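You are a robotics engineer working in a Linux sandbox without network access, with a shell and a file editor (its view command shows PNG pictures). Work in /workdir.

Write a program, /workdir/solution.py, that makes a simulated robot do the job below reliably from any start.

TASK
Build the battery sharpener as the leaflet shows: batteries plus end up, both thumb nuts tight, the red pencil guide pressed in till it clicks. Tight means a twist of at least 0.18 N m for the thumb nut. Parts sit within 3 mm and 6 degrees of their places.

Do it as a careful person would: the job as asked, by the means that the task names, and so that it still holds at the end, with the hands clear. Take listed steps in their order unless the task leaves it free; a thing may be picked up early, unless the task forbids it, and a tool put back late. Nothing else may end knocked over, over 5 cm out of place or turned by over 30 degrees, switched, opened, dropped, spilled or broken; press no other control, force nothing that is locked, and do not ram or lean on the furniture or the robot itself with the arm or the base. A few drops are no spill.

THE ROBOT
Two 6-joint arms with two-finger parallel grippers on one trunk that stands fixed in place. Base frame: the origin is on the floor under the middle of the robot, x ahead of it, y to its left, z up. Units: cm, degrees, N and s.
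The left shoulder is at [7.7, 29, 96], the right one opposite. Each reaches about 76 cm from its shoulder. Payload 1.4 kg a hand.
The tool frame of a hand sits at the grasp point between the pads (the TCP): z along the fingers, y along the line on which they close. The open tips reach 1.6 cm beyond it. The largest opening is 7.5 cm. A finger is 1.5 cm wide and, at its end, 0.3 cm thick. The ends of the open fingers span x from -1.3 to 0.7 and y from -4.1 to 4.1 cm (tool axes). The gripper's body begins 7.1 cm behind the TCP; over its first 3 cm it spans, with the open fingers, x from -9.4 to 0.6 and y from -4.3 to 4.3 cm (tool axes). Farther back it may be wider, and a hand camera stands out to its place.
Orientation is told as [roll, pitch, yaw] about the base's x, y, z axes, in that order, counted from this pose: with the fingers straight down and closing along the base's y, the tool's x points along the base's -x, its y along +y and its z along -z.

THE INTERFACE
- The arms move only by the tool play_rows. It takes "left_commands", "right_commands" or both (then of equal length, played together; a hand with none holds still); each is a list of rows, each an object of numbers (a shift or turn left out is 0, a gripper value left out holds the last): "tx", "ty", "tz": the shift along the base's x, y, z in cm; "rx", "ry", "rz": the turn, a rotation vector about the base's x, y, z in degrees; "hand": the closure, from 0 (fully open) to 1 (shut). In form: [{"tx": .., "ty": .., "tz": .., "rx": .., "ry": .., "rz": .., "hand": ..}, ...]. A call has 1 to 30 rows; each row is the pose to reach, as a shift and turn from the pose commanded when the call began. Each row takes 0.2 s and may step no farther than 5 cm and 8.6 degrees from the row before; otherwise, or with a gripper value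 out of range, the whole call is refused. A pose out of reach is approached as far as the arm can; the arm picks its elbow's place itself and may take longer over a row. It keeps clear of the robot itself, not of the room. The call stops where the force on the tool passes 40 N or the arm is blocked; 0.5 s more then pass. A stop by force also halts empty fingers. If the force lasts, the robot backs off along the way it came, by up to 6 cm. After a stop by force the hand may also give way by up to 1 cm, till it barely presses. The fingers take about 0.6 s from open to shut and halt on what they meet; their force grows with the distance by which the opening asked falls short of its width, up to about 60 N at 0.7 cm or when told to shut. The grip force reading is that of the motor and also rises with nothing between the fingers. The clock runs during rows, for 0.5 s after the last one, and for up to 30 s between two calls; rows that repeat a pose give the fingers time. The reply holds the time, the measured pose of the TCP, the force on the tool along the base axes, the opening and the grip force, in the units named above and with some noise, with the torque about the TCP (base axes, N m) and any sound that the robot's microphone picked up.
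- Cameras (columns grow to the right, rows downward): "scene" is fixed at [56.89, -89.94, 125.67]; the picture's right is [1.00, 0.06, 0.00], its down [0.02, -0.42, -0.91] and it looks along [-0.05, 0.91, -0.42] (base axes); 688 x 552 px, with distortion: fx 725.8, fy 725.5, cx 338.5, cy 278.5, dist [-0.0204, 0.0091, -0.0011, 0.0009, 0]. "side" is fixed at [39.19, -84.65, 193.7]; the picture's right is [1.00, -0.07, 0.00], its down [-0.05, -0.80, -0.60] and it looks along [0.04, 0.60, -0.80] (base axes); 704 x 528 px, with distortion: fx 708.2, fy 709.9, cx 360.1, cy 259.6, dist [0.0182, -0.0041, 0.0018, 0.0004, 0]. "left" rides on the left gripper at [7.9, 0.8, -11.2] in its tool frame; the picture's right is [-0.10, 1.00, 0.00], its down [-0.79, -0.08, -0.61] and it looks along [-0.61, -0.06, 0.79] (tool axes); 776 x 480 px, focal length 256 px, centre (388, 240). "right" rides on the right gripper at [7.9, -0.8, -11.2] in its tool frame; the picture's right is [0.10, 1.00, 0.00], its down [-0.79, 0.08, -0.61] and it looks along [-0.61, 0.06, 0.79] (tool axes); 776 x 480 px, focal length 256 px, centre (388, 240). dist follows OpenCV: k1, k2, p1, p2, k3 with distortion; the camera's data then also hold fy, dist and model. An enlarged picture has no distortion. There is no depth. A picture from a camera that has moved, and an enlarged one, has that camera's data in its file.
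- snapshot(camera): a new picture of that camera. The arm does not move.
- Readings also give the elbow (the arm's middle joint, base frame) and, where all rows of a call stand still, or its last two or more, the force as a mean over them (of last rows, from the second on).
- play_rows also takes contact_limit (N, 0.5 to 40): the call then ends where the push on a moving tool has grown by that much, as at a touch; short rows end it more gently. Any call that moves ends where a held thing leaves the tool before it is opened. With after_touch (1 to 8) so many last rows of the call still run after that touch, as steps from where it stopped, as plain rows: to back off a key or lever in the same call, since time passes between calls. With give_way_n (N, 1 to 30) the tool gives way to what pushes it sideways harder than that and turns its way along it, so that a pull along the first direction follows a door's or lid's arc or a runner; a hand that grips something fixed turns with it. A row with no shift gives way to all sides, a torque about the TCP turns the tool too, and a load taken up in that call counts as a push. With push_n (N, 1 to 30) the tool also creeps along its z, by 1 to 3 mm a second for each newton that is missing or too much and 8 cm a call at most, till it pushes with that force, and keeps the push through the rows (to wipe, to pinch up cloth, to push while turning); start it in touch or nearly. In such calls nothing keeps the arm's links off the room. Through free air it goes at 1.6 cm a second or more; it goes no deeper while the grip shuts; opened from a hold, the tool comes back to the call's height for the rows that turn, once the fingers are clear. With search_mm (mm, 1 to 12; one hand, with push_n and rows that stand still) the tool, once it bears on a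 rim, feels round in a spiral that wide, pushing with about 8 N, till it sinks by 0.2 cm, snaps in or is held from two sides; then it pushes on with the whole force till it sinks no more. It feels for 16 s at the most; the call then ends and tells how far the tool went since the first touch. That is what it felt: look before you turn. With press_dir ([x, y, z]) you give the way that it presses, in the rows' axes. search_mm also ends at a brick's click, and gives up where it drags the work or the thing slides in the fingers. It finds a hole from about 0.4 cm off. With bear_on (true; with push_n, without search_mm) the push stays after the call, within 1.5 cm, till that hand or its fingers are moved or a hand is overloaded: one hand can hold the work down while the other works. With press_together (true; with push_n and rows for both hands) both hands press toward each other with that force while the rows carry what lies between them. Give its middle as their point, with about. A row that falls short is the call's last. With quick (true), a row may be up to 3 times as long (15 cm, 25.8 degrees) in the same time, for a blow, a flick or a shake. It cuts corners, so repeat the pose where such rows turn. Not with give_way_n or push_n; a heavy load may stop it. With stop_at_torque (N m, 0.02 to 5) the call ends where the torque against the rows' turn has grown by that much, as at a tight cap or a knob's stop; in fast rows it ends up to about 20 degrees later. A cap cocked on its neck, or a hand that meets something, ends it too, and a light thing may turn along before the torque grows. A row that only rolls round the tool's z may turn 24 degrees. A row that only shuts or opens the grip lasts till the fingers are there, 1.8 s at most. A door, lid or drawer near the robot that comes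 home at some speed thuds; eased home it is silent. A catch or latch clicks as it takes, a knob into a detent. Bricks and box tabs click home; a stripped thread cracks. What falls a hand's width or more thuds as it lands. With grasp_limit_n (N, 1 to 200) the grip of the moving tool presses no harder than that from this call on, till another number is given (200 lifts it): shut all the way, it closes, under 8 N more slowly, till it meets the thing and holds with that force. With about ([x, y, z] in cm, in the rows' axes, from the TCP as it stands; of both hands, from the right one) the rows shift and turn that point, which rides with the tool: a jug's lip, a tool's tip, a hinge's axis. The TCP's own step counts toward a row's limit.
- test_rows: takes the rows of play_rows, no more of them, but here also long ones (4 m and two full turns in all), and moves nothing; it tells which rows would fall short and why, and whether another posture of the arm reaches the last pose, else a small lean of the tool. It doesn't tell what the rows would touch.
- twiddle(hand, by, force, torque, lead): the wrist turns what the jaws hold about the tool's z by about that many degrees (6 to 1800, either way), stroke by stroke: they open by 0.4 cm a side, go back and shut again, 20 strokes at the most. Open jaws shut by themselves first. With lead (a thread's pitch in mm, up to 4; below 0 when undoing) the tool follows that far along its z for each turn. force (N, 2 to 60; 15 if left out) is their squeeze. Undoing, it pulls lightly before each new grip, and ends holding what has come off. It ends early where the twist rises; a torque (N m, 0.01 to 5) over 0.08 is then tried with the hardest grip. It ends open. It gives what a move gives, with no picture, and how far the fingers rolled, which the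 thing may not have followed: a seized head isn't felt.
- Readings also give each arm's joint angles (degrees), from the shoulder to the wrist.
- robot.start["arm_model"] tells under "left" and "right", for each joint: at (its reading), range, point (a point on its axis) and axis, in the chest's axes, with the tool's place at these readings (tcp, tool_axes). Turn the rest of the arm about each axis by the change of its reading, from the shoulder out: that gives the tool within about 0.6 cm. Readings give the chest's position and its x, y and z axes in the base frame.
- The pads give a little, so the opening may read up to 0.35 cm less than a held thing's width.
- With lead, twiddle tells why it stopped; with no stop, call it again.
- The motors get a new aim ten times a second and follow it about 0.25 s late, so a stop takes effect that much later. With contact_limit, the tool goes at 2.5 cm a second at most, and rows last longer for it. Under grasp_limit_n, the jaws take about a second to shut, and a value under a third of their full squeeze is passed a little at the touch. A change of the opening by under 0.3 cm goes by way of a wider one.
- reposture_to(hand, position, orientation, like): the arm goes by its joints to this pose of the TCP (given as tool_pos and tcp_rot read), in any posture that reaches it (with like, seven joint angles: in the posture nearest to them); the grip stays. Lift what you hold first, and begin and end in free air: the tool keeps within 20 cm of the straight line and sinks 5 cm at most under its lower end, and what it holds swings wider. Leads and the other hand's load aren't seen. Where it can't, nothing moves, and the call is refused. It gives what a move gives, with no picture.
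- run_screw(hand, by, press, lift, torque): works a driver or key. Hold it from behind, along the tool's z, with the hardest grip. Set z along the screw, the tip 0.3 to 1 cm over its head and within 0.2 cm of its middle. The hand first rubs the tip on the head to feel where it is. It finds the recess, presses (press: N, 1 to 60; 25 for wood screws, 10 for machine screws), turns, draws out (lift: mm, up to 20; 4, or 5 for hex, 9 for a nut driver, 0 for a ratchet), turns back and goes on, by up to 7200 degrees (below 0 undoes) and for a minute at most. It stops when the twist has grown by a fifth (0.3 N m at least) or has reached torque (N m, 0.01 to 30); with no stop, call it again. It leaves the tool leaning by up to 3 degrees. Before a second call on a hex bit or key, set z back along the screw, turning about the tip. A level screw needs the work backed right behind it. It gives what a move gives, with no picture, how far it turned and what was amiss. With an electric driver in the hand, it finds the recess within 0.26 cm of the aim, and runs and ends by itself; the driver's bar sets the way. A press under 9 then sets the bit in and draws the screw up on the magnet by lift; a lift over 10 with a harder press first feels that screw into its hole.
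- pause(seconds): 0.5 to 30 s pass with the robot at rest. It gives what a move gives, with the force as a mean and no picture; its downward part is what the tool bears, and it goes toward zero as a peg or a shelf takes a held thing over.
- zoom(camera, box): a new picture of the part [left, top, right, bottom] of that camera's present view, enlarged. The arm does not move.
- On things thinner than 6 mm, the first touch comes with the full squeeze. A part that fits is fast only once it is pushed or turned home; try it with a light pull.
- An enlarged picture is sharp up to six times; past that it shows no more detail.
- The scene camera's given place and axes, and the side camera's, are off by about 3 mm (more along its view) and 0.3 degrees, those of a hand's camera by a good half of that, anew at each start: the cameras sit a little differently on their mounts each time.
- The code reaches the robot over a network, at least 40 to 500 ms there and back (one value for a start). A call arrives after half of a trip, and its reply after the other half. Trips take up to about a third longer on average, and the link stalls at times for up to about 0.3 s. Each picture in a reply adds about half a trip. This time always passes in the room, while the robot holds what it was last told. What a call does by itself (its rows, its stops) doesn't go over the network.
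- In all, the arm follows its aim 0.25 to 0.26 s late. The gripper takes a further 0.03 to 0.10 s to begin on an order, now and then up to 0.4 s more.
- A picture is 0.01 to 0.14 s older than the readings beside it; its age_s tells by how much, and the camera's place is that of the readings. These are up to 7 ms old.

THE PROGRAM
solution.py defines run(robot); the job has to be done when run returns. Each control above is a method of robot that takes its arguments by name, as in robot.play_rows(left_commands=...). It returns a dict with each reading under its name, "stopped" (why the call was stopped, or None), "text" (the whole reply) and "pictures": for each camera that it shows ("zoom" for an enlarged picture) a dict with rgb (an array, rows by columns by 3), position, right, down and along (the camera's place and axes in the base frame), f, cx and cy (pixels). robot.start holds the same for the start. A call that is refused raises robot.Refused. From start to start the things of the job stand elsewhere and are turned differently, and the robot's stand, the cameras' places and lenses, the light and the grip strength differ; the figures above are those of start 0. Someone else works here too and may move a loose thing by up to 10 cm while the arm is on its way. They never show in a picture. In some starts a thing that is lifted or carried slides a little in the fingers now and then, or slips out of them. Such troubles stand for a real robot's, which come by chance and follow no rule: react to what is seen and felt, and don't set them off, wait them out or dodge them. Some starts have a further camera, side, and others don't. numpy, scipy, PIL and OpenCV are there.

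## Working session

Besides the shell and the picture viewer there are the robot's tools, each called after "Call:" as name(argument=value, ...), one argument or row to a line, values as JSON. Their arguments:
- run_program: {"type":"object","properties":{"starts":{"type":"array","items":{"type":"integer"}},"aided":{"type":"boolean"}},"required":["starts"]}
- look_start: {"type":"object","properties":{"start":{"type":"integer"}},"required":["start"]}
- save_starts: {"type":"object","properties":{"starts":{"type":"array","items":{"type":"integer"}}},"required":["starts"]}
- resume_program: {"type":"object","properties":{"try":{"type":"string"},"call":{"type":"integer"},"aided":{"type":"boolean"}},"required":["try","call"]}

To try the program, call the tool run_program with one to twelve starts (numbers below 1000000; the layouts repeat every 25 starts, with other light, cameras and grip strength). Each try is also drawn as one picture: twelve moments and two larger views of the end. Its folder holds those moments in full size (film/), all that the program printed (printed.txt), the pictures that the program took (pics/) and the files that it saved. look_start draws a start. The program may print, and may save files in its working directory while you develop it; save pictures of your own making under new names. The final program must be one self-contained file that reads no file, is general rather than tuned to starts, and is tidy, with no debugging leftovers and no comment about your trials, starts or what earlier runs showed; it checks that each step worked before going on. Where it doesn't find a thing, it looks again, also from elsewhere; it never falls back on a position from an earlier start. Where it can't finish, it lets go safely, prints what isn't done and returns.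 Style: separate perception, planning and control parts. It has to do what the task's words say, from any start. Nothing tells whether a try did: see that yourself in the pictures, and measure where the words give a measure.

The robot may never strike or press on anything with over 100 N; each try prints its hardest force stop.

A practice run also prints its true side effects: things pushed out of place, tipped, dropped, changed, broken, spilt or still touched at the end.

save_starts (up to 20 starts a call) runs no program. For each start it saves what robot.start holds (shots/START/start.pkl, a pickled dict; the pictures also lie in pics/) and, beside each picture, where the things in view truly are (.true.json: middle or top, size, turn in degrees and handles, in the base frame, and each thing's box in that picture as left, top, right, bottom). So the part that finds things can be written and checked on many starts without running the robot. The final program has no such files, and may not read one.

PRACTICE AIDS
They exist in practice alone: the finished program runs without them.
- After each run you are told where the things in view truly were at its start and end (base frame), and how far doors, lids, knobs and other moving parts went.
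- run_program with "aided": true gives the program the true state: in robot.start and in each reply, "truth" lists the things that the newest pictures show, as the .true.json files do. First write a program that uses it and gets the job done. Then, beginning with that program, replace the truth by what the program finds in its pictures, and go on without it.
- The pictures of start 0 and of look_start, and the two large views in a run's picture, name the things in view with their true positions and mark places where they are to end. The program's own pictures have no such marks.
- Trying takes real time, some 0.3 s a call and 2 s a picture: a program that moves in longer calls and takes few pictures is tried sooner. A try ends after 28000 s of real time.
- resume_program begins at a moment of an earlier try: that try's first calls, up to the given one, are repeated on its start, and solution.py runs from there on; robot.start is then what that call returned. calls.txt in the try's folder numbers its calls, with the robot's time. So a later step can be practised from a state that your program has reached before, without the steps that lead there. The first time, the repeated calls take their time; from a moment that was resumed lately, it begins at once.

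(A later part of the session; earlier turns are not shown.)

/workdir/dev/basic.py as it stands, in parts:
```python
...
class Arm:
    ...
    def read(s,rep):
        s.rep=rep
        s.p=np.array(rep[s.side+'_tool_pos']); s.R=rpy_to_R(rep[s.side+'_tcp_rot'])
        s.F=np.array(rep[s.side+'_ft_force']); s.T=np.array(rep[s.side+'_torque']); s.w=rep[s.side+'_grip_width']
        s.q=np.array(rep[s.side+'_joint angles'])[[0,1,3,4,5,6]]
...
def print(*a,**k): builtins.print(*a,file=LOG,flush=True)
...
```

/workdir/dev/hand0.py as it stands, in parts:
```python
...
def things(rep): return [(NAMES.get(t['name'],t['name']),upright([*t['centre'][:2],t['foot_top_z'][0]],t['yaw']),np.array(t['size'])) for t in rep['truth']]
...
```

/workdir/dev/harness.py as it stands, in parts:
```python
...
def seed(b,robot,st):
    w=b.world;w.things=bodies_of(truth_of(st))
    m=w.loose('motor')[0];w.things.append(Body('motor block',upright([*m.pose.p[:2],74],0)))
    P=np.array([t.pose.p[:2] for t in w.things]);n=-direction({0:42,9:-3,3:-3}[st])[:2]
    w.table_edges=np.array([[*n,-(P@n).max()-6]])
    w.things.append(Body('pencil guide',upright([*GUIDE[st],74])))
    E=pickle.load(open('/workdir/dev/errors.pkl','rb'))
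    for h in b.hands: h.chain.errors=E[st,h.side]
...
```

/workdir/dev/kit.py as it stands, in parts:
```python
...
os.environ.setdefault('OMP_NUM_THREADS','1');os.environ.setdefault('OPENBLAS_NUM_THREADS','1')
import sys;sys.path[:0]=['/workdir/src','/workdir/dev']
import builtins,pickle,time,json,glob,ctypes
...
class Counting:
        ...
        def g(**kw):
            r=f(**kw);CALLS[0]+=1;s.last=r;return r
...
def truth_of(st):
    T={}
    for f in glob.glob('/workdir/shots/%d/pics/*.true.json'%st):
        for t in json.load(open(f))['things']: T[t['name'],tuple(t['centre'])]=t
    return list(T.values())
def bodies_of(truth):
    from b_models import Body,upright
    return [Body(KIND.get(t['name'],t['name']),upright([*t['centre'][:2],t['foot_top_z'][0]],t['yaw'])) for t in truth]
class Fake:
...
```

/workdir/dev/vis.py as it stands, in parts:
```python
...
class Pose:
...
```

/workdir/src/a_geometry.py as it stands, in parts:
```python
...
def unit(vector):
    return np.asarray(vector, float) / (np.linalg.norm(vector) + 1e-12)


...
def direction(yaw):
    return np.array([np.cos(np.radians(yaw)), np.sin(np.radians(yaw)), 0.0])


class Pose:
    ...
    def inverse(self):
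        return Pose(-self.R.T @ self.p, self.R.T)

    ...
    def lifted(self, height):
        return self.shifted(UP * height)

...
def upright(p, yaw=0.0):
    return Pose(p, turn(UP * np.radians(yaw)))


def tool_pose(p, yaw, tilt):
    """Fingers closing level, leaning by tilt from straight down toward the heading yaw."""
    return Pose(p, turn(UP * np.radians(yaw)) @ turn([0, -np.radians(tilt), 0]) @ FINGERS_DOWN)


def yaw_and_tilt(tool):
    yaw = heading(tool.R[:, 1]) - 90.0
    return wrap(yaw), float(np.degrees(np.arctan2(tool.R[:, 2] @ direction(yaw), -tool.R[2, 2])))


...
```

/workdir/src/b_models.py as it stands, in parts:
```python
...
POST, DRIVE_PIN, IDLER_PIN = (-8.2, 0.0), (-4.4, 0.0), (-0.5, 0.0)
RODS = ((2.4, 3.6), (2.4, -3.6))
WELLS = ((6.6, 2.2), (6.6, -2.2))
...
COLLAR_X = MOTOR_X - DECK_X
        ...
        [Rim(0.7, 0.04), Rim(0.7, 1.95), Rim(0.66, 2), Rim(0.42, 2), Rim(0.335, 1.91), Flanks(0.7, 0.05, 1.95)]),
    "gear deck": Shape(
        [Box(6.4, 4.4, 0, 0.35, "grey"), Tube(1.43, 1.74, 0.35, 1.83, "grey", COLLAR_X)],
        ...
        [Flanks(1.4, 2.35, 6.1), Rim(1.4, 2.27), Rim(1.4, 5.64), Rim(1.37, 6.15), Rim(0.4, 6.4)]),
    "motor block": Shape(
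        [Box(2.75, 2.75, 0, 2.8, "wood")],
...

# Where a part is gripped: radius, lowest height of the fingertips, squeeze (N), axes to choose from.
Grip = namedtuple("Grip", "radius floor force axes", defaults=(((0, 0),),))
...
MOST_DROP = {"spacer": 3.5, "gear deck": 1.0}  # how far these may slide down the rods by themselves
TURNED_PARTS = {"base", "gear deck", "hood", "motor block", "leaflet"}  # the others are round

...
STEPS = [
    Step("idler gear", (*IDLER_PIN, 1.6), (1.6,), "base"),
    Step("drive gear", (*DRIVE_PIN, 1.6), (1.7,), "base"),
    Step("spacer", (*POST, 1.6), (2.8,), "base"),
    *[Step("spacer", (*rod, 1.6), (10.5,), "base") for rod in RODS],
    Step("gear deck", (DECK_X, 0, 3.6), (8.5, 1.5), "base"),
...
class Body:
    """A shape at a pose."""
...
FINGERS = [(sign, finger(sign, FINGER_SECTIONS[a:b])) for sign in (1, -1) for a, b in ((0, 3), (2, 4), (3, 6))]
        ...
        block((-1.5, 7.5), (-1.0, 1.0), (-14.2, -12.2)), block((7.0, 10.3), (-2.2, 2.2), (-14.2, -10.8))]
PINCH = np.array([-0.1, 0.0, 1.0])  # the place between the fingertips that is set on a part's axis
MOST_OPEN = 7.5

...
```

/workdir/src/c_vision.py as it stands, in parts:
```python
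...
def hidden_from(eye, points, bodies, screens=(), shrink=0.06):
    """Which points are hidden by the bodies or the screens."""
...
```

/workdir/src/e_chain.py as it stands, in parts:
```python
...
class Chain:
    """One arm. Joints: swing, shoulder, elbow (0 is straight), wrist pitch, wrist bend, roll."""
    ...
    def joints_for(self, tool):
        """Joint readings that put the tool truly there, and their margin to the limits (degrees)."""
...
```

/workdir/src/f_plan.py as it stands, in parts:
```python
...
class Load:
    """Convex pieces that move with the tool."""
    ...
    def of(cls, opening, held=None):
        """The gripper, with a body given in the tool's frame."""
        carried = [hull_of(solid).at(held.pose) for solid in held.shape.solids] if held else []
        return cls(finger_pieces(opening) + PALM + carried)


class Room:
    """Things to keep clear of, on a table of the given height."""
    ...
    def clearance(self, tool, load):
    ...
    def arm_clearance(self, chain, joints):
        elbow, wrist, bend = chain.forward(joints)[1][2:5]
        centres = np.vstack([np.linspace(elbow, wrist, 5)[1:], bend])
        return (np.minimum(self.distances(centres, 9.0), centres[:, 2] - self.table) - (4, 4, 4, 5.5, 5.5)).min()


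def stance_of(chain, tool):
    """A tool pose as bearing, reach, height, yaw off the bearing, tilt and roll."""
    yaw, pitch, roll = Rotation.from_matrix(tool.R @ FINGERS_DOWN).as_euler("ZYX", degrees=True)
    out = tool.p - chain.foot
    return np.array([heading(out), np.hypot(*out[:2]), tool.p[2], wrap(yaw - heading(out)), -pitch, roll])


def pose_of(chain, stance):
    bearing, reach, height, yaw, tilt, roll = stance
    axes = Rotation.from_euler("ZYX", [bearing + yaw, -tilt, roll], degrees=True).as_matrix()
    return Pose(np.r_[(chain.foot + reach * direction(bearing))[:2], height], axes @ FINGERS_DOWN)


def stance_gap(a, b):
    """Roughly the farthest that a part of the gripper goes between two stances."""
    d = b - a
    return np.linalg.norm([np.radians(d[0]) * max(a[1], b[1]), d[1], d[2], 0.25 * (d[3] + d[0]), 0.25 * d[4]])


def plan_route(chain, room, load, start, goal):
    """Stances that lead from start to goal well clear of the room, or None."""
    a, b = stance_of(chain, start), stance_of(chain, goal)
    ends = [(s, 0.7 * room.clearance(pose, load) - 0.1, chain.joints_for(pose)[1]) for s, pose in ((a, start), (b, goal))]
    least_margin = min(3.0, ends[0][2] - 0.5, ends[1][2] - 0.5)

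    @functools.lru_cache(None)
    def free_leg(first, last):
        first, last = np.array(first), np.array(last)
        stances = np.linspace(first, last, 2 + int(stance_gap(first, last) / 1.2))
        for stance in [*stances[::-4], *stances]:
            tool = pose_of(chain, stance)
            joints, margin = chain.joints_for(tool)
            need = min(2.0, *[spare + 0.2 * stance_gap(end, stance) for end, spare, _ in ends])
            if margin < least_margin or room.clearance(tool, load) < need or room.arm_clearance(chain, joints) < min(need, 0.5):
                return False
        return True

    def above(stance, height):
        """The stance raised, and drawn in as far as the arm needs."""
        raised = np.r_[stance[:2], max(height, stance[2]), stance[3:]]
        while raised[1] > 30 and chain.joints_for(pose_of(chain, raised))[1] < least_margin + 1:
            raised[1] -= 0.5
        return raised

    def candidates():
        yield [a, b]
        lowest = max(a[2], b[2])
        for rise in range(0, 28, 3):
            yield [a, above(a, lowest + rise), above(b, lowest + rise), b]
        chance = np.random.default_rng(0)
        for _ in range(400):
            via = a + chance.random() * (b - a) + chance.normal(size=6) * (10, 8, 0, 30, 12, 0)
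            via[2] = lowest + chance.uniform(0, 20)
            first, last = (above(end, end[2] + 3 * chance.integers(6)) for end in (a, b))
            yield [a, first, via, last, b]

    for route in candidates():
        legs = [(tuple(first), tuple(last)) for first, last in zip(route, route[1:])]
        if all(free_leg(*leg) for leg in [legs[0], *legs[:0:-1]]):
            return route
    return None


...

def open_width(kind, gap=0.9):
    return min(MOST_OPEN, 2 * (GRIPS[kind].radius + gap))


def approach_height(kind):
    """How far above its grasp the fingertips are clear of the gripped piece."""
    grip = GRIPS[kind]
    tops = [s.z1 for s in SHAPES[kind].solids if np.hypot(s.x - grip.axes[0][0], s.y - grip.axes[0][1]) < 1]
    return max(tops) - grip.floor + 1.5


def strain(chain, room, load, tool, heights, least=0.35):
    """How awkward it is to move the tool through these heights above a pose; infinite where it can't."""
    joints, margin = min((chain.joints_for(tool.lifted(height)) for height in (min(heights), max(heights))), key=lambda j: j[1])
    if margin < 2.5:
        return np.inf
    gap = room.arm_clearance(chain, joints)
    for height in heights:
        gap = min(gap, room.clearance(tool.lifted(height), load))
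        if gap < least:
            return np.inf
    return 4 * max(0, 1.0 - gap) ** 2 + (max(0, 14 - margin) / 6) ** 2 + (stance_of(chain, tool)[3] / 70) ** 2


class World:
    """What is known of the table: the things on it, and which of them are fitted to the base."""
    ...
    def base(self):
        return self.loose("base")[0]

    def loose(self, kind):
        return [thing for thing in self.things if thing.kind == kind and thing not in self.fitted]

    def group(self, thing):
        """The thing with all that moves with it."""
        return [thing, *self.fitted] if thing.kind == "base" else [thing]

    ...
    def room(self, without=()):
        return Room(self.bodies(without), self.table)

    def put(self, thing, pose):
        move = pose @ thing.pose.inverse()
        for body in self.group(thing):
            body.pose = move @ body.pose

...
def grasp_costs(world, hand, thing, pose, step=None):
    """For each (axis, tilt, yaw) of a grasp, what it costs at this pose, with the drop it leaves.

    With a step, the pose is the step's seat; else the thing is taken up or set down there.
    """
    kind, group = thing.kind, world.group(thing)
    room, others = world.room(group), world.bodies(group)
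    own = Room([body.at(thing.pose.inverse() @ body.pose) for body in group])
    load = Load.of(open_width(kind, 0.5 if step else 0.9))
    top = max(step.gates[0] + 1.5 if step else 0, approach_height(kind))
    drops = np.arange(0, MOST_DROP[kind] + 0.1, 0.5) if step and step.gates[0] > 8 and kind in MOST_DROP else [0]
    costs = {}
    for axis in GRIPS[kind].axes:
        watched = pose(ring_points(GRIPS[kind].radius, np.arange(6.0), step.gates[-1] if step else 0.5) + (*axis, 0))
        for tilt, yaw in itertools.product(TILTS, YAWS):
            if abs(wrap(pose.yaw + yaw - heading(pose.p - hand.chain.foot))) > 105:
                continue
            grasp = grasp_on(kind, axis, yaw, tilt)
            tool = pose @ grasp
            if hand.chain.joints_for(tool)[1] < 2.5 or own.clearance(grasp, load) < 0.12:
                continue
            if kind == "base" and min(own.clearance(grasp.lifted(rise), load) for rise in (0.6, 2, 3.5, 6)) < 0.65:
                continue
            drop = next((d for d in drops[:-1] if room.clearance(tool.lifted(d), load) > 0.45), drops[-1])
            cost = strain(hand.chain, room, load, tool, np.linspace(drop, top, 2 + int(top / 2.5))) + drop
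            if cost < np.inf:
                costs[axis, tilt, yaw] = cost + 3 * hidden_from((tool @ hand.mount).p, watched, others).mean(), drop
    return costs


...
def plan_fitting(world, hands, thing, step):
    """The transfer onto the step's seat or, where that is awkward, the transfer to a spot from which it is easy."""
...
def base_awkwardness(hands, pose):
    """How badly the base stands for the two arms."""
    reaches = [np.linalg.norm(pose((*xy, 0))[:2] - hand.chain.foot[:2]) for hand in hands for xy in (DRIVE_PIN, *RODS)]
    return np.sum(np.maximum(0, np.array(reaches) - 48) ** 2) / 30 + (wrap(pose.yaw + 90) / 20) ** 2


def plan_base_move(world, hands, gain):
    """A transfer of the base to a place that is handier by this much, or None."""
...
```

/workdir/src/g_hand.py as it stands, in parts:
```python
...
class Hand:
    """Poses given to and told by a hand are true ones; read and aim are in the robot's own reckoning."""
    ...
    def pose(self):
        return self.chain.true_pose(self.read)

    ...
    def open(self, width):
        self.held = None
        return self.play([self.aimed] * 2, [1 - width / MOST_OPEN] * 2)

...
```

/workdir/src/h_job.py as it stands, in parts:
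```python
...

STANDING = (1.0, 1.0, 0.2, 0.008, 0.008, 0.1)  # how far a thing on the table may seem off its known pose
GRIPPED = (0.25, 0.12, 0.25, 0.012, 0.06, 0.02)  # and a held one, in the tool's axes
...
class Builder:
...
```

```bash
cd /workdir; python3 - <<'E'
import re
p='src/b_models.py';s=open(p).read()
a=s.index('# Where a part is gripped');b=s.index('TURNED_PARTS =')
s=s[:a]+'''# Where a part is gripped: radius, the band of heights that the fingers may touch, squeeze (N), axes to choose from.
Grip = namedtuple("Grip", "radius floor top force axes", defaults=(((0, 0),),))
GRIPS = {
    "base": Grip(1.66, 1.95, 3.55, 60, WELLS),
    "idler gear": Grip(0.65, 0.85, 1.65, 30),
    "drive gear": Grip(0.8, 1.0, 2.7, 30),
    "spacer": Grip(0.7, 0.55, 1.95, 30),
    "gear deck": Grip(1.74, 0.6, 1.8, 60, ((COLLAR_X, 0),)),
    "cutter head": Grip(1.3, 3.7, 5.2, 30),
    "motor": Grip(1.4, 4.3, 6.1, 30),
    "shavings cup": Grip(2.8, 3.4, 5.3, 25),
    "ring gear": Grip(2.8, 0.6, 1.38, 30),
    "battery": Grip(1.31, 2.8, 4.7, 30),
    "hood": Grip(1.78, 9.55, 10.85, 60, ((DRIVE_PIN[0], 0),)),
    "thumb nut": Grip(1.3, 0.5, 1.45, 30),
    "pencil guide": Grip(1.4, 1.05, 1.85, 40),
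}
MOST_DROP = {"spacer": 3.5, "gear deck": 1.0, "pencil guide": 0.5}  # how far over their seats these may be let go
'''+s[b:]
s=s.replace('''PINCH = np.array([-0.1, 0.0, 1.0])  # the place between the fingertips that is set on a part's axis
''','''PAD = np.array([(x, 0, z) for z in np.linspace(-0.3, 1.65, 14) for x in np.linspace(max(-1.5, 0.9 * z - 2.18), 0.6, 9)])
''')
open(p,'w').write(s)

p='src/f_plan.py';s=open(p).read()
a=s.index('def plan_route');b=s.index('def open_width')
s=s[:a]+'''def plan_route(chain, room, load, start, goal):
    """Stances that lead from start to goal clear of the room, or None."""
    a, b = stance_of(chain, start), stance_of(chain, goal)
    ends = [(s, 0.7 * room.clearance(pose, load) - 0.1, chain.joints_for(pose)[1]) for s, pose in ((a, start), (b, goal))]
    least_margin = min(3.0, ends[0][2] - 0.5, ends[1][2] - 0.5)

    def free(route, widening):
        """Whether the route keeps a gap that widens at this rate away from its two ends."""
        stances = np.vstack([np.linspace(first, last, 2 + int(stance_gap(first, last) / 1.2))
                             for first, last in zip(route, route[1:])])
        for stance in [*stances[-2::-4], *stances]:
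            tool = pose_of(chain, stance)
            joints, margin = chain.joints_for(tool)
            need = min(2.0, *[spare + widening * stance_gap(end, stance) for end, spare, _ in ends])
            if margin < least_margin or room.clearance(tool, load) < need or room.arm_clearance(chain, joints) < min(need, 0.5):
                return False
        return True

    def above(stance, height):
        """The stance raised, and drawn in as far as the arm needs."""
        raised = np.r_[stance[:2], max(height, stance[2]), stance[3:]]
        while raised[1] > 30 and chain.joints_for(pose_of(chain, raised))[1] < least_margin + 1:
            raised[1] -= 0.5
        return raised

    def arch(first, last, widening):
        lowest = max(first[2], last[2])
        arches = ([first, above(first, lowest + rise), above(last, lowest + rise), last] for rise in range(0, 28, 3))
        return next((route for route in itertools.chain([[first, last]], arches) if free(route, widening)), None)

    def climb(path, chance):
        """The path with a further step out of a narrow place."""
        steps = path[-1] + (0, -1, 2, 0, 0, 0) + chance.normal(size=(12, 6)) * (2.5, 2, 1.5, 8, 4, 0)
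        steps = sorted(steps, key=lambda s: -room.clearance(pose_of(chain, s), load) - 0.1 * s[2])
        return path + list(itertools.islice((step for step in steps if free([path[-1], step], 0.06)), 1))

    route = arch(a, b, 0.2)
    chance = np.random.default_rng(0)
    for _ in range(0 if route else 4):
        out, back = [a], [b]
        for _ in range(7):
            middle = arch(out[-1], back[-1], 0.08)
            if middle:
                return out[:-1] + middle + back[-2::-1]
            out, back = climb(out, chance), climb(back, chance)
    return route


@functools.lru_cache(None)
def grasp_on(kind, axis, yaw, tilt):
    """The tool's pose in a part's frame that has the axis in the middle of the pads' touching piece."""
    grip, axes = GRIPS[kind], tool_pose((0, 0, 0), yaw, tilt).R
    height = grip.floor - (FINGERS[0][1].corners @ axes[2]).min()
    pad = PAD @ axes.T
    return Pose(np.r_[axis - pad[pad[:, 2] + height < grip.top, :2].mean(0), height], axes)


'''+s[b:]
s=s.replace('''    return 4 * max(0, 1.0 - gap) ** 2 + (max(0, 14 - margin) / 6) ** 2 + (stance_of(chain, tool)[3] / 70) ** 2''',
'''    headroom = chain.joints_for(tool.lifted(max(heights) + 5))[1] > 2.5
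    return 4 * max(0, 1.0 - gap) ** 2 + (max(0, 14 - margin) / 6) ** 2 + (stance_of(chain, tool)[3] / 70) ** 2 + (not headroom)''')
s=s.replace('''    return min(MOST_OPEN, 2 * (GRIPS[kind].radius + gap))''','''    return min(MOST_OPEN, 2 * (GRIPS[kind].radius + (0.6 if kind == "base" else gap)))''')
s=s.replace("for rise in (0.6, 2, 3.5, 6)) < 0.65:","for rise in (0.6, 2, 3.5, 6)) < 0.55:")
s=s.replace("if step and step.gates[0] > 8 and kind in MOST_DROP else [0]","if step and step.seat[:2] != POST and kind in MOST_DROP else [0]")
open(p,'w').write(s)

p='src/h_job.py';s=open(p).read()
s=s.replace("STANDING = (1.0, 1.0, 0.2, 0.008, 0.008, 0.1)","STANDING = (1.0, 1.0, 0.4, 0.008, 0.008, 0.1)")
open(p,'w').write(s)
E
cat > /tmp/p.py <<'E'
import sys;sys.path[:0]=['/workdir/dev']
from kit import *
from h_job import *
for st in map(int,sys.argv[1:]):
    r=Fake(st);H=[Hand(r,s) for s in('left','right')];w=World();w.things=bodies_of(truth_of(st))
    m=w.loose('motor')[0];w.things.append(Body('motor block',upright([*m.pose.p[:2],74],0)))
    P=np.array([t.pose.p[:2] for t in w.things]);ax=unit(w.loose('hood')[0].pose.p-w.loose('gear deck')[0].pose.p);n=np.array([ax[1],-ax[0]]);n*=-np.sign(n[0])
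    w.table_edges=np.array([[*n,-(P@n).max()-7]])
    print('START',st,'base',w.base.pose.p,w.base.pose.yaw,base_awkwardness(H,w.base.pose))
    def routes(tr,th,top):
        h=tr.hand;home=tool_pose((27,1.4*h.chain.foot[1],99),0,0);g=th.pose@tr.grasp;out=[]
        for room,load,a,b in((w.room(),Load.of(open_width(th.kind)),home,g.lifted(approach_height(th.kind))),(w.room(w.group(th)),Load.of(2*GRIPS[th.kind].radius,Body(th.kind,tr.grasp.inverse())),g.lifted(3 if th.kind=='motor' else 1.5),(tr.goal@tr.grasp).lifted(top))):
            t0=time.time();R=plan_route(h.chain,room,load,a,b);out.append('%s(%.1f)'%(len(R) if R else 'NOROUTE',time.time()-t0))
        return out
    for k,step in enumerate(STEPS[:-1]):
        t0=time.time()
        mv=plan_base_move(w,H,3)
        if mv: print('   base ->',mv.goal.p,round(mv.goal.yaw),'awk %.1f'%base_awkwardness(H,mv.goal),mv.hand.side,'cost %.1f'%mv.cost,np.round(yaw_and_tilt(w.base.pose@mv.grasp)),'%.1fs'%(time.time()-t0),*routes(mv,w.base,1.5));w.put(w.base,mv.goal)
        th=w.loose(step.kind)[0]
        for _ in range(3):
            t0=time.time();tr,direct=plan_fitting(w,H,th,step)
            if tr.cost==np.inf: print('  ',step.kind,'INFEASIBLE');w.put(th,w.base.pose@Pose(step.seat));break
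            print('  ',step.kind,'' if direct else 'RELAY to %s'%tr.goal.p,tr.hand.side,'cost %.1f'%tr.cost,'pick',np.round(yaw_and_tilt(th.pose@tr.grasp)),'place',np.round(yaw_and_tilt(tr.goal@tr.grasp)),'drop',tr.drop,'%.1fs'%(time.time()-t0),*routes(tr,th,step.gates[0]+1.5 if direct else 1.5))
            w.put(th,tr.goal)
            if direct: break
        w.fitted.append(th)
E
(python3 /tmp/p.py 0 > /tmp/p0.txt & python3 /tmp/p.py 9 > /tmp/p9.txt; wait); cat /tmp/p0.txt /tmp/p9.txt
```

```text
START 0 base [44.9  5.2 74. ] -24.000000000000004 13.904042463784496
   idler gear  right cost 5.5 pick [82. 42.] place [16. 42.] drop 0 2.4s 4(0.3) 4(0.1)
   drive gear  right cost 0.1 pick [75. 14.] place [56. 14.] drop 0 4.7s 2(0.2) 4(0.1)
   spacer  left cost 1.7 pick [-48.   7.] place [-24.   7.] drop 0 5.3s 4(0.2) 4(0.0)
   spacer  left cost 3.6 pick [-57.  14.] place [-24.  14.] drop 2.5 4.3s 2(0.1) 4(0.1)
   spacer RELAY to [46.  22.5 74. ] left cost 5.2 pick [-8. -8.] place [-10.  -8.] drop 0 18.9s 2(0.1) 4(0.3)
   spacer  left cost 3.4 pick [-10.  14.] place [-34.  14.] drop 2.5 6.5s 2(0.1) 4(0.1)
   gear deck  left cost 5.2 pick [52.  7.] place [56.  7.] drop 0.0 2.8s 2(0.1) 4(0.1)
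   cutter head  right cost 0.1 pick [21. 14.] place [46. 14.] drop 0 3.6s 2(0.1) 4(0.1)
   motor RELAY to [46. 39. 74.] left cost 3.0 pick [32.  7.] place [10.  7.] drop 0 6.4s 2(0.0) 4(0.1)
   motor  left cost 4.7 pick [10.  7.] place [-94.   7.] drop 0 2.6s 2(0.0) 4(0.1)
   shavings cup  right cost 1.1 pick [16. 21.] place [36. 21.] drop 0 4.4s 2(0.1) 4(0.1)
   ring gear  right cost 2.2 pick [ 1. 21.] place [46. 21.] drop 0 4.0s 2(0.1) 4(0.1)
   battery RELAY to [44.5 15.  74. ] left cost 0.2 pick [-26.  28.] place [-20.  28.] drop 0 3.2s 2(0.1) 4(0.2)
   battery  left cost 0.5 pick [-10.  14.] place [-24.  14.] drop 0 2.4s 2(0.1) 8(0.6)
   battery RELAY to [44.5 15.  74. ] left cost 0.7 pick [-35.  42.] place [-20.  42.] drop 0 3.6s 2(0.1) 4(0.4)
   battery  left cost 1.9 pick [-10.  14.] place [-24.  14.] drop 0 2.7s 2(0.1) 6(0.6)
   hood RELAY to [49.  16.5 74. ] right cost 1.8 pick [21. 63.] place [36. 63.] drop 0 4.6s 4(0.2) 4(0.2)
   hood  left cost 3.6 pick [-24.  21.] place [-24.  21.] drop 0 4.2s 2(0.1) 4(0.1)
   thumb nut  right cost 4.4 pick [11. 28.] place [46. 28.] drop 0 13.7s 2(0.1) 4(0.1)
   thumb nut RELAY to [34. -6. 74.] right cost 2.6 pick [14. 42.] place [40. 42.] drop 0 13.4s 2(0.1) 4(0.6)
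   thumb nut  left cost 2.1 pick [-50.  14.] place [-34.  14.] drop 0 3.9s 4(0.2) 4(0.1)
START 9 base [56.8  1.9 74. ] -90.0 26.577549877730185
   base -> [46. -3. 74.] -120 awk 5.3 right cost 1.3 [20. 49.] 4.4s 4(0.5) 4(0.1)
   idler gear  left cost 3.6 pick [-8. -8.] place [60. -8.] drop 0 2.3s 2(0.1) 4(0.1)
   drive gear  right cost 0.1 pick [53. 14.] place [40. 14.] drop 0 3.8s 4(0.1) 4(0.1)
   spacer  left cost 2.9 pick [-26.  14.] place [-100.   14.] drop 0 2.3s 2(0.1) 4(0.1)
   spacer  left cost 4.9 pick [-7. 28.] place [-30.  28.] drop 1.5 4.2s 2(0.1) 4(0.1)
   spacer  left cost 5.1 pick [-10.  35.] place [-30.  35.] drop 1.0 4.3s 2(0.1) 4(0.1)
   gear deck  left cost 4.6 pick [ 2. 28.] place [-40.  28.] drop 1.0 2.8s 2(0.1) 4(0.2)
   cutter head  right cost 2.1 pick [-31.  14.] place [40. 14.] drop 0 3.4s 2(0.1) 4(0.2)
   motor RELAY to [46.  37.5 74. ] left cost 3.0 pick [21.  7.] place [10.  7.] drop 0 3.7s 2(0.0) 4(0.0)
   motor  left cost 4.4 pick [10. 21.] place [-30.  21.] drop 0 2.8s 2(0.0) 4(0.2)
   shavings cup  right cost 0.6 pick [11. 21.] place [20. 21.] drop 0 3.9s 2(0.1) 4(0.1)
   ring gear  right cost 2.2 pick [ 2. 21.] place [40. 21.] drop 0 2.7s 2(0.1) 4(0.1)
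   battery  right cost 3.4 pick [-14.  35.] place [30. 35.] drop 0 2.3s 2(0.1) 4(0.2)
   battery  right cost 1.3 pick [ 3. 14.] place [70. 14.] drop 0 2.6s 2(0.1) 4(0.1)
   hood  right cost 7.3 pick [31. 35.] place [ 0. 35.] drop 0 1.7s 2(0.1) 4(0.1)
   thumb nut  right cost 2.1 pick [-5. 14.] place [20. 14.] drop 0 2.6s 2(0.0) 4(0.0)
   thumb nut  right cost 2.0 pick [-11.   7.] place [40.  7.] drop 0 3.1s 2(0.1) 4(0.1)
```

```bash
cd /workdir; cat > /tmp/q.py <<'E'
import sys;sys.path[:0]=['/workdir/dev']
from harness import *
b=Builder(Fake(0));seed(b,None,0);w=b.world;base=w.base
own=Room([base.at(Pose())])
for gap in(.9,.6):
  load=Load.of(2*(1.66+gap));print(gap)
  for axis in WELLS[:1]:
    for tilt in TILTS:
        print('%3d'%tilt,''.join('%2d'%max(0,10*min(own.clearance(grasp_on('base',axis,yaw,tilt).lifted(r),load) for r in(0,.6,2,3.5,6))+.3) for yaw in YAWS))
for h in b.hands: print({k:round(v[0],1) for k,v in grasp_costs(w,h,base,base.pose).items()})
E
python3 /tmp/q.py
```

```text
0.9
-15  0 0 0 0 0 0 0 0 0 0 0 1 0 0 0 0 0 0 0 0 0 0 1 3 2 0 0 0 0 0 0 0 0 0 0 0
 -8  0 0 0 0 0 0 0 0 0 0 0 3 0 0 0 0 0 0 0 0 0 0 1 3 0 0 0 0 0 0 0 0 0 0 0 0
  0  0 0 0 0 0 0 0 0 0 0 0 3 2 0 0 0 0 0 0 0 0 0 1 0 0 0 0 0 0 0 0 0 0 0 0 0
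  7  0 0 0 0 0 0 0 0 0 0 0 0 3 1 0 0 0 0 0 0 0 0 0 0 0 0 0 0 0 0 0 0 0 0 0 0
 14  0 0 0 0 0 0 0 0 0 0 0 0 0 1 0 0 0 0 0 0 0 0 0 0 0 0 0 0 0 0 0 0 0 0 0 0
 21  0 0 0 0 0 0 0 0 0 0 0 0 0 0 0 0 0 0 0 0 0 0 0 0 0 0 0 0 0 0 0 0 0 0 0 0
 28  0 0 0 0 0 0 0 0 0 0 0 0 0 0 0 0 0 0 0 0 0 0 0 0 0 0 0 0 0 0 0 0 0 0 0 0
 35  0 0 0 0 0 0 0 0 0 0 0 0 0 0 0 0 0 0 0 0 0 0 0 0 0 0 0 0 0 0 0 0 0 0 0 0
 42  0 0 0 0 0 0 0 0 0 0 0 0 0 0 0 0 0 0 0 0 0 0 0 0 0 0 0 0 0 0 2 0 0 0 0 0
 49  0 0 0 0 2 0 0 0 0 0 0 0 0 0 0 0 0 0 0 0 0 0 0 0 0 0 0 0 0 3 0 0 0 0 0 0
 56  0 0 0 0 2 3 2 0 0 0 0 0 0 0 0 0 0 0 0 0 0 0 0 0 0 0 0 0 0 1 0 0 0 0 0 0
 63  0 0 0 0 2 3 3 3 0 0 0 0 0 0 0 0 0 0 0 0 0 0 0 0 0 0 0 0 0 0 0 0 0 0 0 0
 70  0 0 0 0 2 3 3 3 3 0 0 0 0 0 0 0 0 0 0 0 0 0 0 0 0 0 0 0 0 0 0 0 0 0 0 0
0.6
-15  0 0 0 0 0 0 0 0 0 0 0 0 0 0 0 0 0 0 0 0 0 0 2 3 3 0 0 0 0 0 0 0 0 0 0 0
 -8  0 0 0 0 0 0 0 0 0 0 0 3 0 0 0 0 0 0 0 0 0 0 2 3 0 0 0 0 0 0 0 0 0 0 0 0
  0  0 0 0 0 0 0 0 0 0 0 0 3 2 0 0 0 0 0 0 0 0 0 2 0 0 0 0 0 0 0 0 0 0 0 0 0
  7  0 0 0 0 0 0 0 0 0 0 0 0 3 1 0 0 0 0 0 0 0 0 0 0 0 0 0 0 0 0 0 0 0 0 0 0
 14  0 0 0 0 0 0 0 0 0 0 0 0 0 1 0 0 0 0 0 0 0 0 0 0 0 0 0 0 0 0 0 0 0 0 0 0
 21  0 0 0 0 0 0 0 0 0 0 0 0 0 0 0 0 0 0 0 0 0 0 0 0 0 0 0 0 0 0 0 0 0 0 0 0
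 28  0 0 0 0 0 0 0 0 0 0 0 0 0 0 0 0 0 0 0 0 0 0 0 0 0 0 0 0 0 0 0 0 0 0 0 0
 35  0 0 0 0 0 0 0 0 0 0 0 0 0 0 0 0 0 0 0 0 0 0 0 0 0 0 0 0 0 0 0 0 0 0 0 0
 42  0 0 0 0 0 0 0 0 0 0 0 0 0 0 0 0 0 0 0 0 0 0 0 0 0 0 0 0 0 0 2 0 0 0 0 0
 49  0 0 0 1 3 0 0 0 0 0 0 0 0 0 0 0 0 0 0 0 0 0 0 0 0 0 0 0 0 3 0 0 0 0 0 0
 56  0 0 0 0 2 3 2 0 0 0 0 0 0 0 0 0 0 0 0 0 0 0 0 0 0 0 0 0 0 0 0 0 0 0 0 0
 63  0 0 0 0 3 3 3 3 0 0 0 0 0 0 0 0 0 0 0 0 0 0 0 0 0 0 0 0 0 0 0 0 0 0 0 0
 70  0 0 0 1 3 3 3 3 3 0 0 0 0 0 0 0 0 0 0 0 0 0 0 0 0 0 0 0 0 0 0 0 0 0 0 0
{}
{}
```

```bash
cd /workdir; python3 - <<'E'
p='src/b_models.py';s=open(p).read()
s=s.replace('"base": Grip(1.66, 1.95, 3.55, 60, WELLS),','"base": Grip(0.3, 9.4, 12.0, 60, RODS),')
s=s.replace('MOST_DROP =','WEIGHTS = {"base": 8.0, "hood": 3.0}  # N; the other parts are light\nMOST_DROP =')
open(p,'w').write(s)
p='src/f_plan.py';s=open(p).read()
s=s.replace('(0.6 if kind == "base" else gap)','gap')
a=s.index('            if kind == "base" and min(own');b=s.index('            drop = next(')
s=s[:a]+s[b:]
s=s.replace('''                costs[axis, tilt, yaw] = cost + 3 * hidden_from((tool @ hand.mount).p, watched, others).mean(), drop''',
'''                unseen = hidden_from((tool @ hand.mount).p, watched, others).mean()
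                pivoting = WEIGHTS.get(kind, 0) * (direction(yaw)[:2] @ axis)  # N cm about the line of closing
                costs[axis, tilt, yaw] = cost + 3 * unseen + (pivoting / 12) ** 2, drop''')
open(p,'w').write(s)
E
(python3 /tmp/p.py 0 1 4 > /tmp/p0.txt & python3 /tmp/p.py 9 2 8 > /tmp/p9.txt; wait); cat /tmp/p0.txt /tmp/p9.txt | awk '/START|base|RELAY|NOROUTE|INFEAS|hood/ || ($0~/cost/ && substr($0,index($0,"cost")+5,4)+0>4.5)' | cut -c1-130
```

```text
START 0 base [44.9  5.2 74. ] -24.000000000000004 13.904042463784496
   base -> [40.  3. 74.] -90 awk 0.2 left cost 0.5 [ 6. 14.] 10.2s 2(0.1) 4(0.1)
   idler gear RELAY to [26.5  3.  74. ] left cost 0.3 pick [2. 0.] place [-60.   0.] drop 0 5.1s 2(0.0) 4(0.1)
   spacer RELAY to [28.  -4.5 74. ] left cost 5.2 pick [-8. -8.] place [-60.  -8.] drop 0 25.0s 2(0.1) 6(0.4)
   motor RELAY to [46. 39. 74.] left cost 3.0 pick [32.  7.] place [10.  7.] drop 0 6.1s 2(0.2) 4(0.4)
   battery RELAY to [44.5 16.5 74. ] left cost 0.2 pick [-26.  28.] place [-20.  28.] drop 0 3.9s 2(0.1) 4(0.1)
   battery RELAY to [44.5 16.5 74. ] left cost 0.6 pick [-25.  42.] place [-20.  42.] drop 0 4.8s 2(0.2) 4(0.2)
   hood RELAY to [49. 21. 74.] right cost 2.6 pick [51. 70.] place [25. 70.] drop 0 4.3s 2(0.1) 4(0.1)
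   hood  left cost 3.4 pick [ 5. 14.] place [-20.  14.] drop 0 3.4s 2(0.0) 4(0.1)
   thumb nut RELAY to [ 49. -15.  74.] right cost 2.6 pick [14. 42.] place [20. 42.] drop 0 11.0s 2(0.1) 4(0.0)
START 1 base [46.4 -1.6 74. ] -113.0 4.294603779038384
   base -> [43.  0. 74.] -90 awk 0.8 right cost 0.2 [37. 14.] 8.7s 2(0.1) 4(0.1)
   idler gear RELAY to [34.  0. 74.] left cost 1.8 pick [-9. 28.] place [-130.   28.] drop 0 3.7s 2(0.1) 4(0.8)
   spacer RELAY to [44.5 15.  74. ] left cost 2.6 pick [-20.  49.] place [-20.  49.] drop 0 3.0s 2(0.1) 4(0.1)
   spacer  left cost 5.1 pick [-12.  35.] place [-60.  35.] drop 1.0 7.0s 2(0.1) 4(0.1)
   gear deck RELAY to [47.5 19.5 74. ] left cost 2.8 pick [-23.  49.] place [15. 49.] drop 0 4.1s 2(0.1) 4(0.1)
   motor INFEASIBLE
   ring gear RELAY to [ 41.5 -15.   74. ] right cost 1.5 pick [37.  7.] place [0. 7.] drop 0 6.6s 2(0.0) 4(0.1)
   hood  right cost 5.1 pick [ 1. 28.] place [30. 28.] drop 0 3.2s 2(0.0) 4(0.1)
   thumb nut RELAY to [ 41.5 -36.   74. ] right cost 2.3 pick [-35.  -8.] place [-10.  -8.] drop 0 12.5s 2(0.0) 4(0.2)
START 4 base [48.8  5.3 74. ] -61.0 9.74431577218677
   base -> [37.   4.5 74. ] -90 awk 0.1 left cost 0.1 [-31.  14.] 8.1s 2(0.1) 4(0.7)
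   motor RELAY to [46. 39. 74.] left cost 3.0 pick [31.  7.] place [10.  7.] drop 0 4.6s 2(0.0) 4(0.1)
   hood RELAY to [49.  16.5 74. ] right cost 1.6 pick [51. 56.] place [25. 56.] drop 0 3.9s 2(0.1) 4(0.1)
   hood  left cost 3.5 pick [15. 14.] place [-10.  14.] drop 0 4.5s 2(0.1) 4(0.1)
   thumb nut RELAY to [ 44.5 -15.   74. ] right cost 2.6 pick [ 6. 42.] place [20. 42.] drop 0 14.5s 2(0.1) 4(0.1)
START 9 base [56.8  1.9 74. ] -90.0 26.577549877730185
   base -> [46. -3. 74.] -120 awk 5.3 left cost 0.8 [-50.  28.] 8.2s 2(0.3) 4(0.1)
   spacer  left cost 4.9 pick [-7. 28.] place [-30.  28.] drop 1.5 4.9s 2(0.1) 4(0.1)
   spacer  left cost 5.1 pick [-10.  35.] place [-30.  35.] drop 1.0 6.5s 2(0.1) 4(0.1)
   gear deck  left cost 4.6 pick [ 2. 28.] place [-40.  28.] drop 1.0 2.3s 2(0.1) 4(0.2)
   base -> [44.5 -1.5 74. ] -90 awk 1.5 right cost 0.2 [30. 14.] 8.5s 2(0.1) 4(0.0)
   motor RELAY to [46.  37.5 74. ] left cost 3.0 pick [21.  7.] place [10.  7.] drop 0 4.5s 2(0.1) 4(0.1)
   hood  right cost 6.1 pick [11. 35.] place [10. 35.] drop 0 2.6s 2(0.1) 4(0.1)
START 2 base [53.8 12.4 74. ] -79.0 28.32197955121671
   base -> [52. 12. 74.] -90 awk 22.4 left cost 0.4 [-39.  14.] 5.9s 2(0.1) 2(0.0)
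   spacer  left cost 4.6 pick [-2. 28.] place [-60.  28.] drop 1.5 3.0s 2(0.0) 4(0.1)
   motor RELAY to [46.  40.5 74. ] left cost 3.1 pick [28. 21.] place [10. 21.] drop 0 3.0s 2(0.1) 4(0.1)
   base -> [50.5  4.5 74. ] -110 awk 10.8 left cost 0.6 [-50.  14.] 7.0s 2(0.1) 4(0.4)
   base -> [41.5 -3.  74. ] -90 awk 0.8 right cost 0.4 [40. 28.] 7.5s 2(0.1) 4(0.1)
   hood RELAY to [46.  19.5 74. ] left cost 1.3 pick [-15.  49.] place [-20.  49.] drop 0 4.3s 4(0.2) 4(0.1)
   hood  left cost 4.0 pick [-20.  21.] place [-20.  21.] drop 0 3.3s 2(0.0) 4(0.1)
   thumb nut  right cost 4.6 pick [-25.   7.] place [30.  7.] drop 0 12.0s 2(0.1) 4(0.1)
START 8 base [62.2 -4.5 74. ] -88.0 53.42976983158893
   base -> [47.5 -4.5 74. ] -120 awk 7.5 left cost 1.5 [-48.  49.] 4.8s 2(0.1) 4(0.1)
   idler gear  left cost 5.7 pick [-12.  42.] place [-80.  42.] drop 0 2.3s 2(0.1) 4(0.1)
   base -> [41.5  0.  74. ] -80 awk 0.5 right cost 0.3 [30. 14.] 6.7s 2(0.1) 4(0.0)
   gear deck RELAY to [38.5 18.  74. ] left cost 1.9 pick [-31.  35.] place [ 0. 35.] drop 0 11.9s 2(0.1) 4(0.2)
   motor RELAY to [46.  37.5 74. ] left cost 3.0 pick [3. 7.] place [10.  7.] drop 0 3.5s 2(0.1) 4(0.0)
   hood RELAY to [49.  16.5 74. ] right cost 1.9 pick [21. 63.] place [35. 63.] drop 0 4.4s 2(0.1) 4(0.1)
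   hood  left cost 4.2 pick [15. 21.] place [-10.  21.] drop 0 3.9s 2(0.1) 4(0.1)
```

```bash
cd /workdir; cat > /tmp/q.py <<'E'
import sys;sys.path[:0]=['/workdir/dev']
from harness import *
for st in range(13):
    B=bodies_of(truth_of(st));r=Fake(st);F=[Chain(r.start,s).foot for s in('left','right')]
    d=sorted([(min(np.linalg.norm((b.pose((*GRIPS[b.kind].axes[0],0))-f)[:2]) for f in F).round(),b.kind,b.pose.p[:2].round()) for b in B],key=lambda t:-t[0])
    print(st,len(B),F[0].round(1),d[:3])
st=1;w=World();w.things=bodies_of(truth_of(st));m=w.loose('motor')[0];w.things.append(Body('motor block',upright([*m.pose.p[:2],74],0)))
h=Hand(Fake(1),'left');print({k:round(v[0],1) for k,v in grasp_costs(w,h,m,m.pose).items()})
E
python3 /tmp/q.py | sed 's/np.float64//g;s/array//g'
```

```text
0 16 [ 6. 30. 96.] [((71.0), 'hood', ([76., -6.])), ((65.0), 'battery', ([64.,  2.])), ((65.0), 'thumb nut', ([ 70., -18.]))]
1 16 [ 6. 30. 96.] [((75.0), 'motor', ([81., 24.])), ((69.0), 'gear deck', ([75., 11.])), ((66.0), 'spacer', ([66.,  2.]))]
2 16 [ 6. 30. 96.] [((61.0), 'hood', ([62., -9.])), ((57.0), 'spacer', ([63., 30.])), ((55.0), 'base', ([54., 12.]))]
3 16 [ 6. 30. 96.] [((58.0), 'gear deck', ([61., 20.])), ((53.0), 'base', ([ 52., -10.])), ((52.0), 'battery', ([ 57., -24.]))]
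4 16 [ 6. 30. 96.] [((67.0), 'hood', ([72., -8.])), ((65.0), 'thumb nut', ([ 71., -22.])), ((60.0), 'thumb nut', ([ 65., -18.]))]
5 16 [ 6. 30. 96.] [((65.0), 'base', ([61.,  1.])), ((64.0), 'gear deck', ([68., 23.])), ((62.0), 'spacer', ([66., 13.]))]
6 16 [ 6. 30. 96.] [((63.0), 'base', ([59., -1.])), ((63.0), 'hood', ([ 68., -28.])), ((60.0), 'gear deck', ([64., 24.]))]
7 16 [ 6. 30. 96.] [((64.0), 'base', ([61.,  5.])), ((59.0), 'gear deck', ([66., 28.])), ((58.0), 'hood', ([ 65., -29.]))]
8 16 [ 6. 30. 96.] [((70.0), 'hood', ([ 78., -30.])), ((64.0), 'base', ([62., -4.])), ((61.0), 'gear deck', ([66., 19.]))]
9 16 [ 6. 30. 96.] [((62.0), 'base', ([57.,  2.])), ((62.0), 'spacer', ([67., 21.])), ((60.0), 'hood', ([ 65., -26.]))]
10 16 [ 6. 30. 96.] [((70.0), 'gear deck', ([68.,  5.])), ((59.0), 'spacer', ([57.,  0.])), ((52.0), 'battery', ([ 58., -26.]))]
11 16 [ 6. 30. 96.] [((65.0), 'battery', ([67., -8.])), ((65.0), 'hood', ([ 70., -28.])), ((60.0), 'base', ([56.,  5.]))]
12 16 [ 6. 30. 96.] [((71.0), 'hood', ([ 75., -31.])), ((61.0), 'gear deck', ([65., 17.])), ((59.0), 'base', ([57., -5.]))]
{}
```

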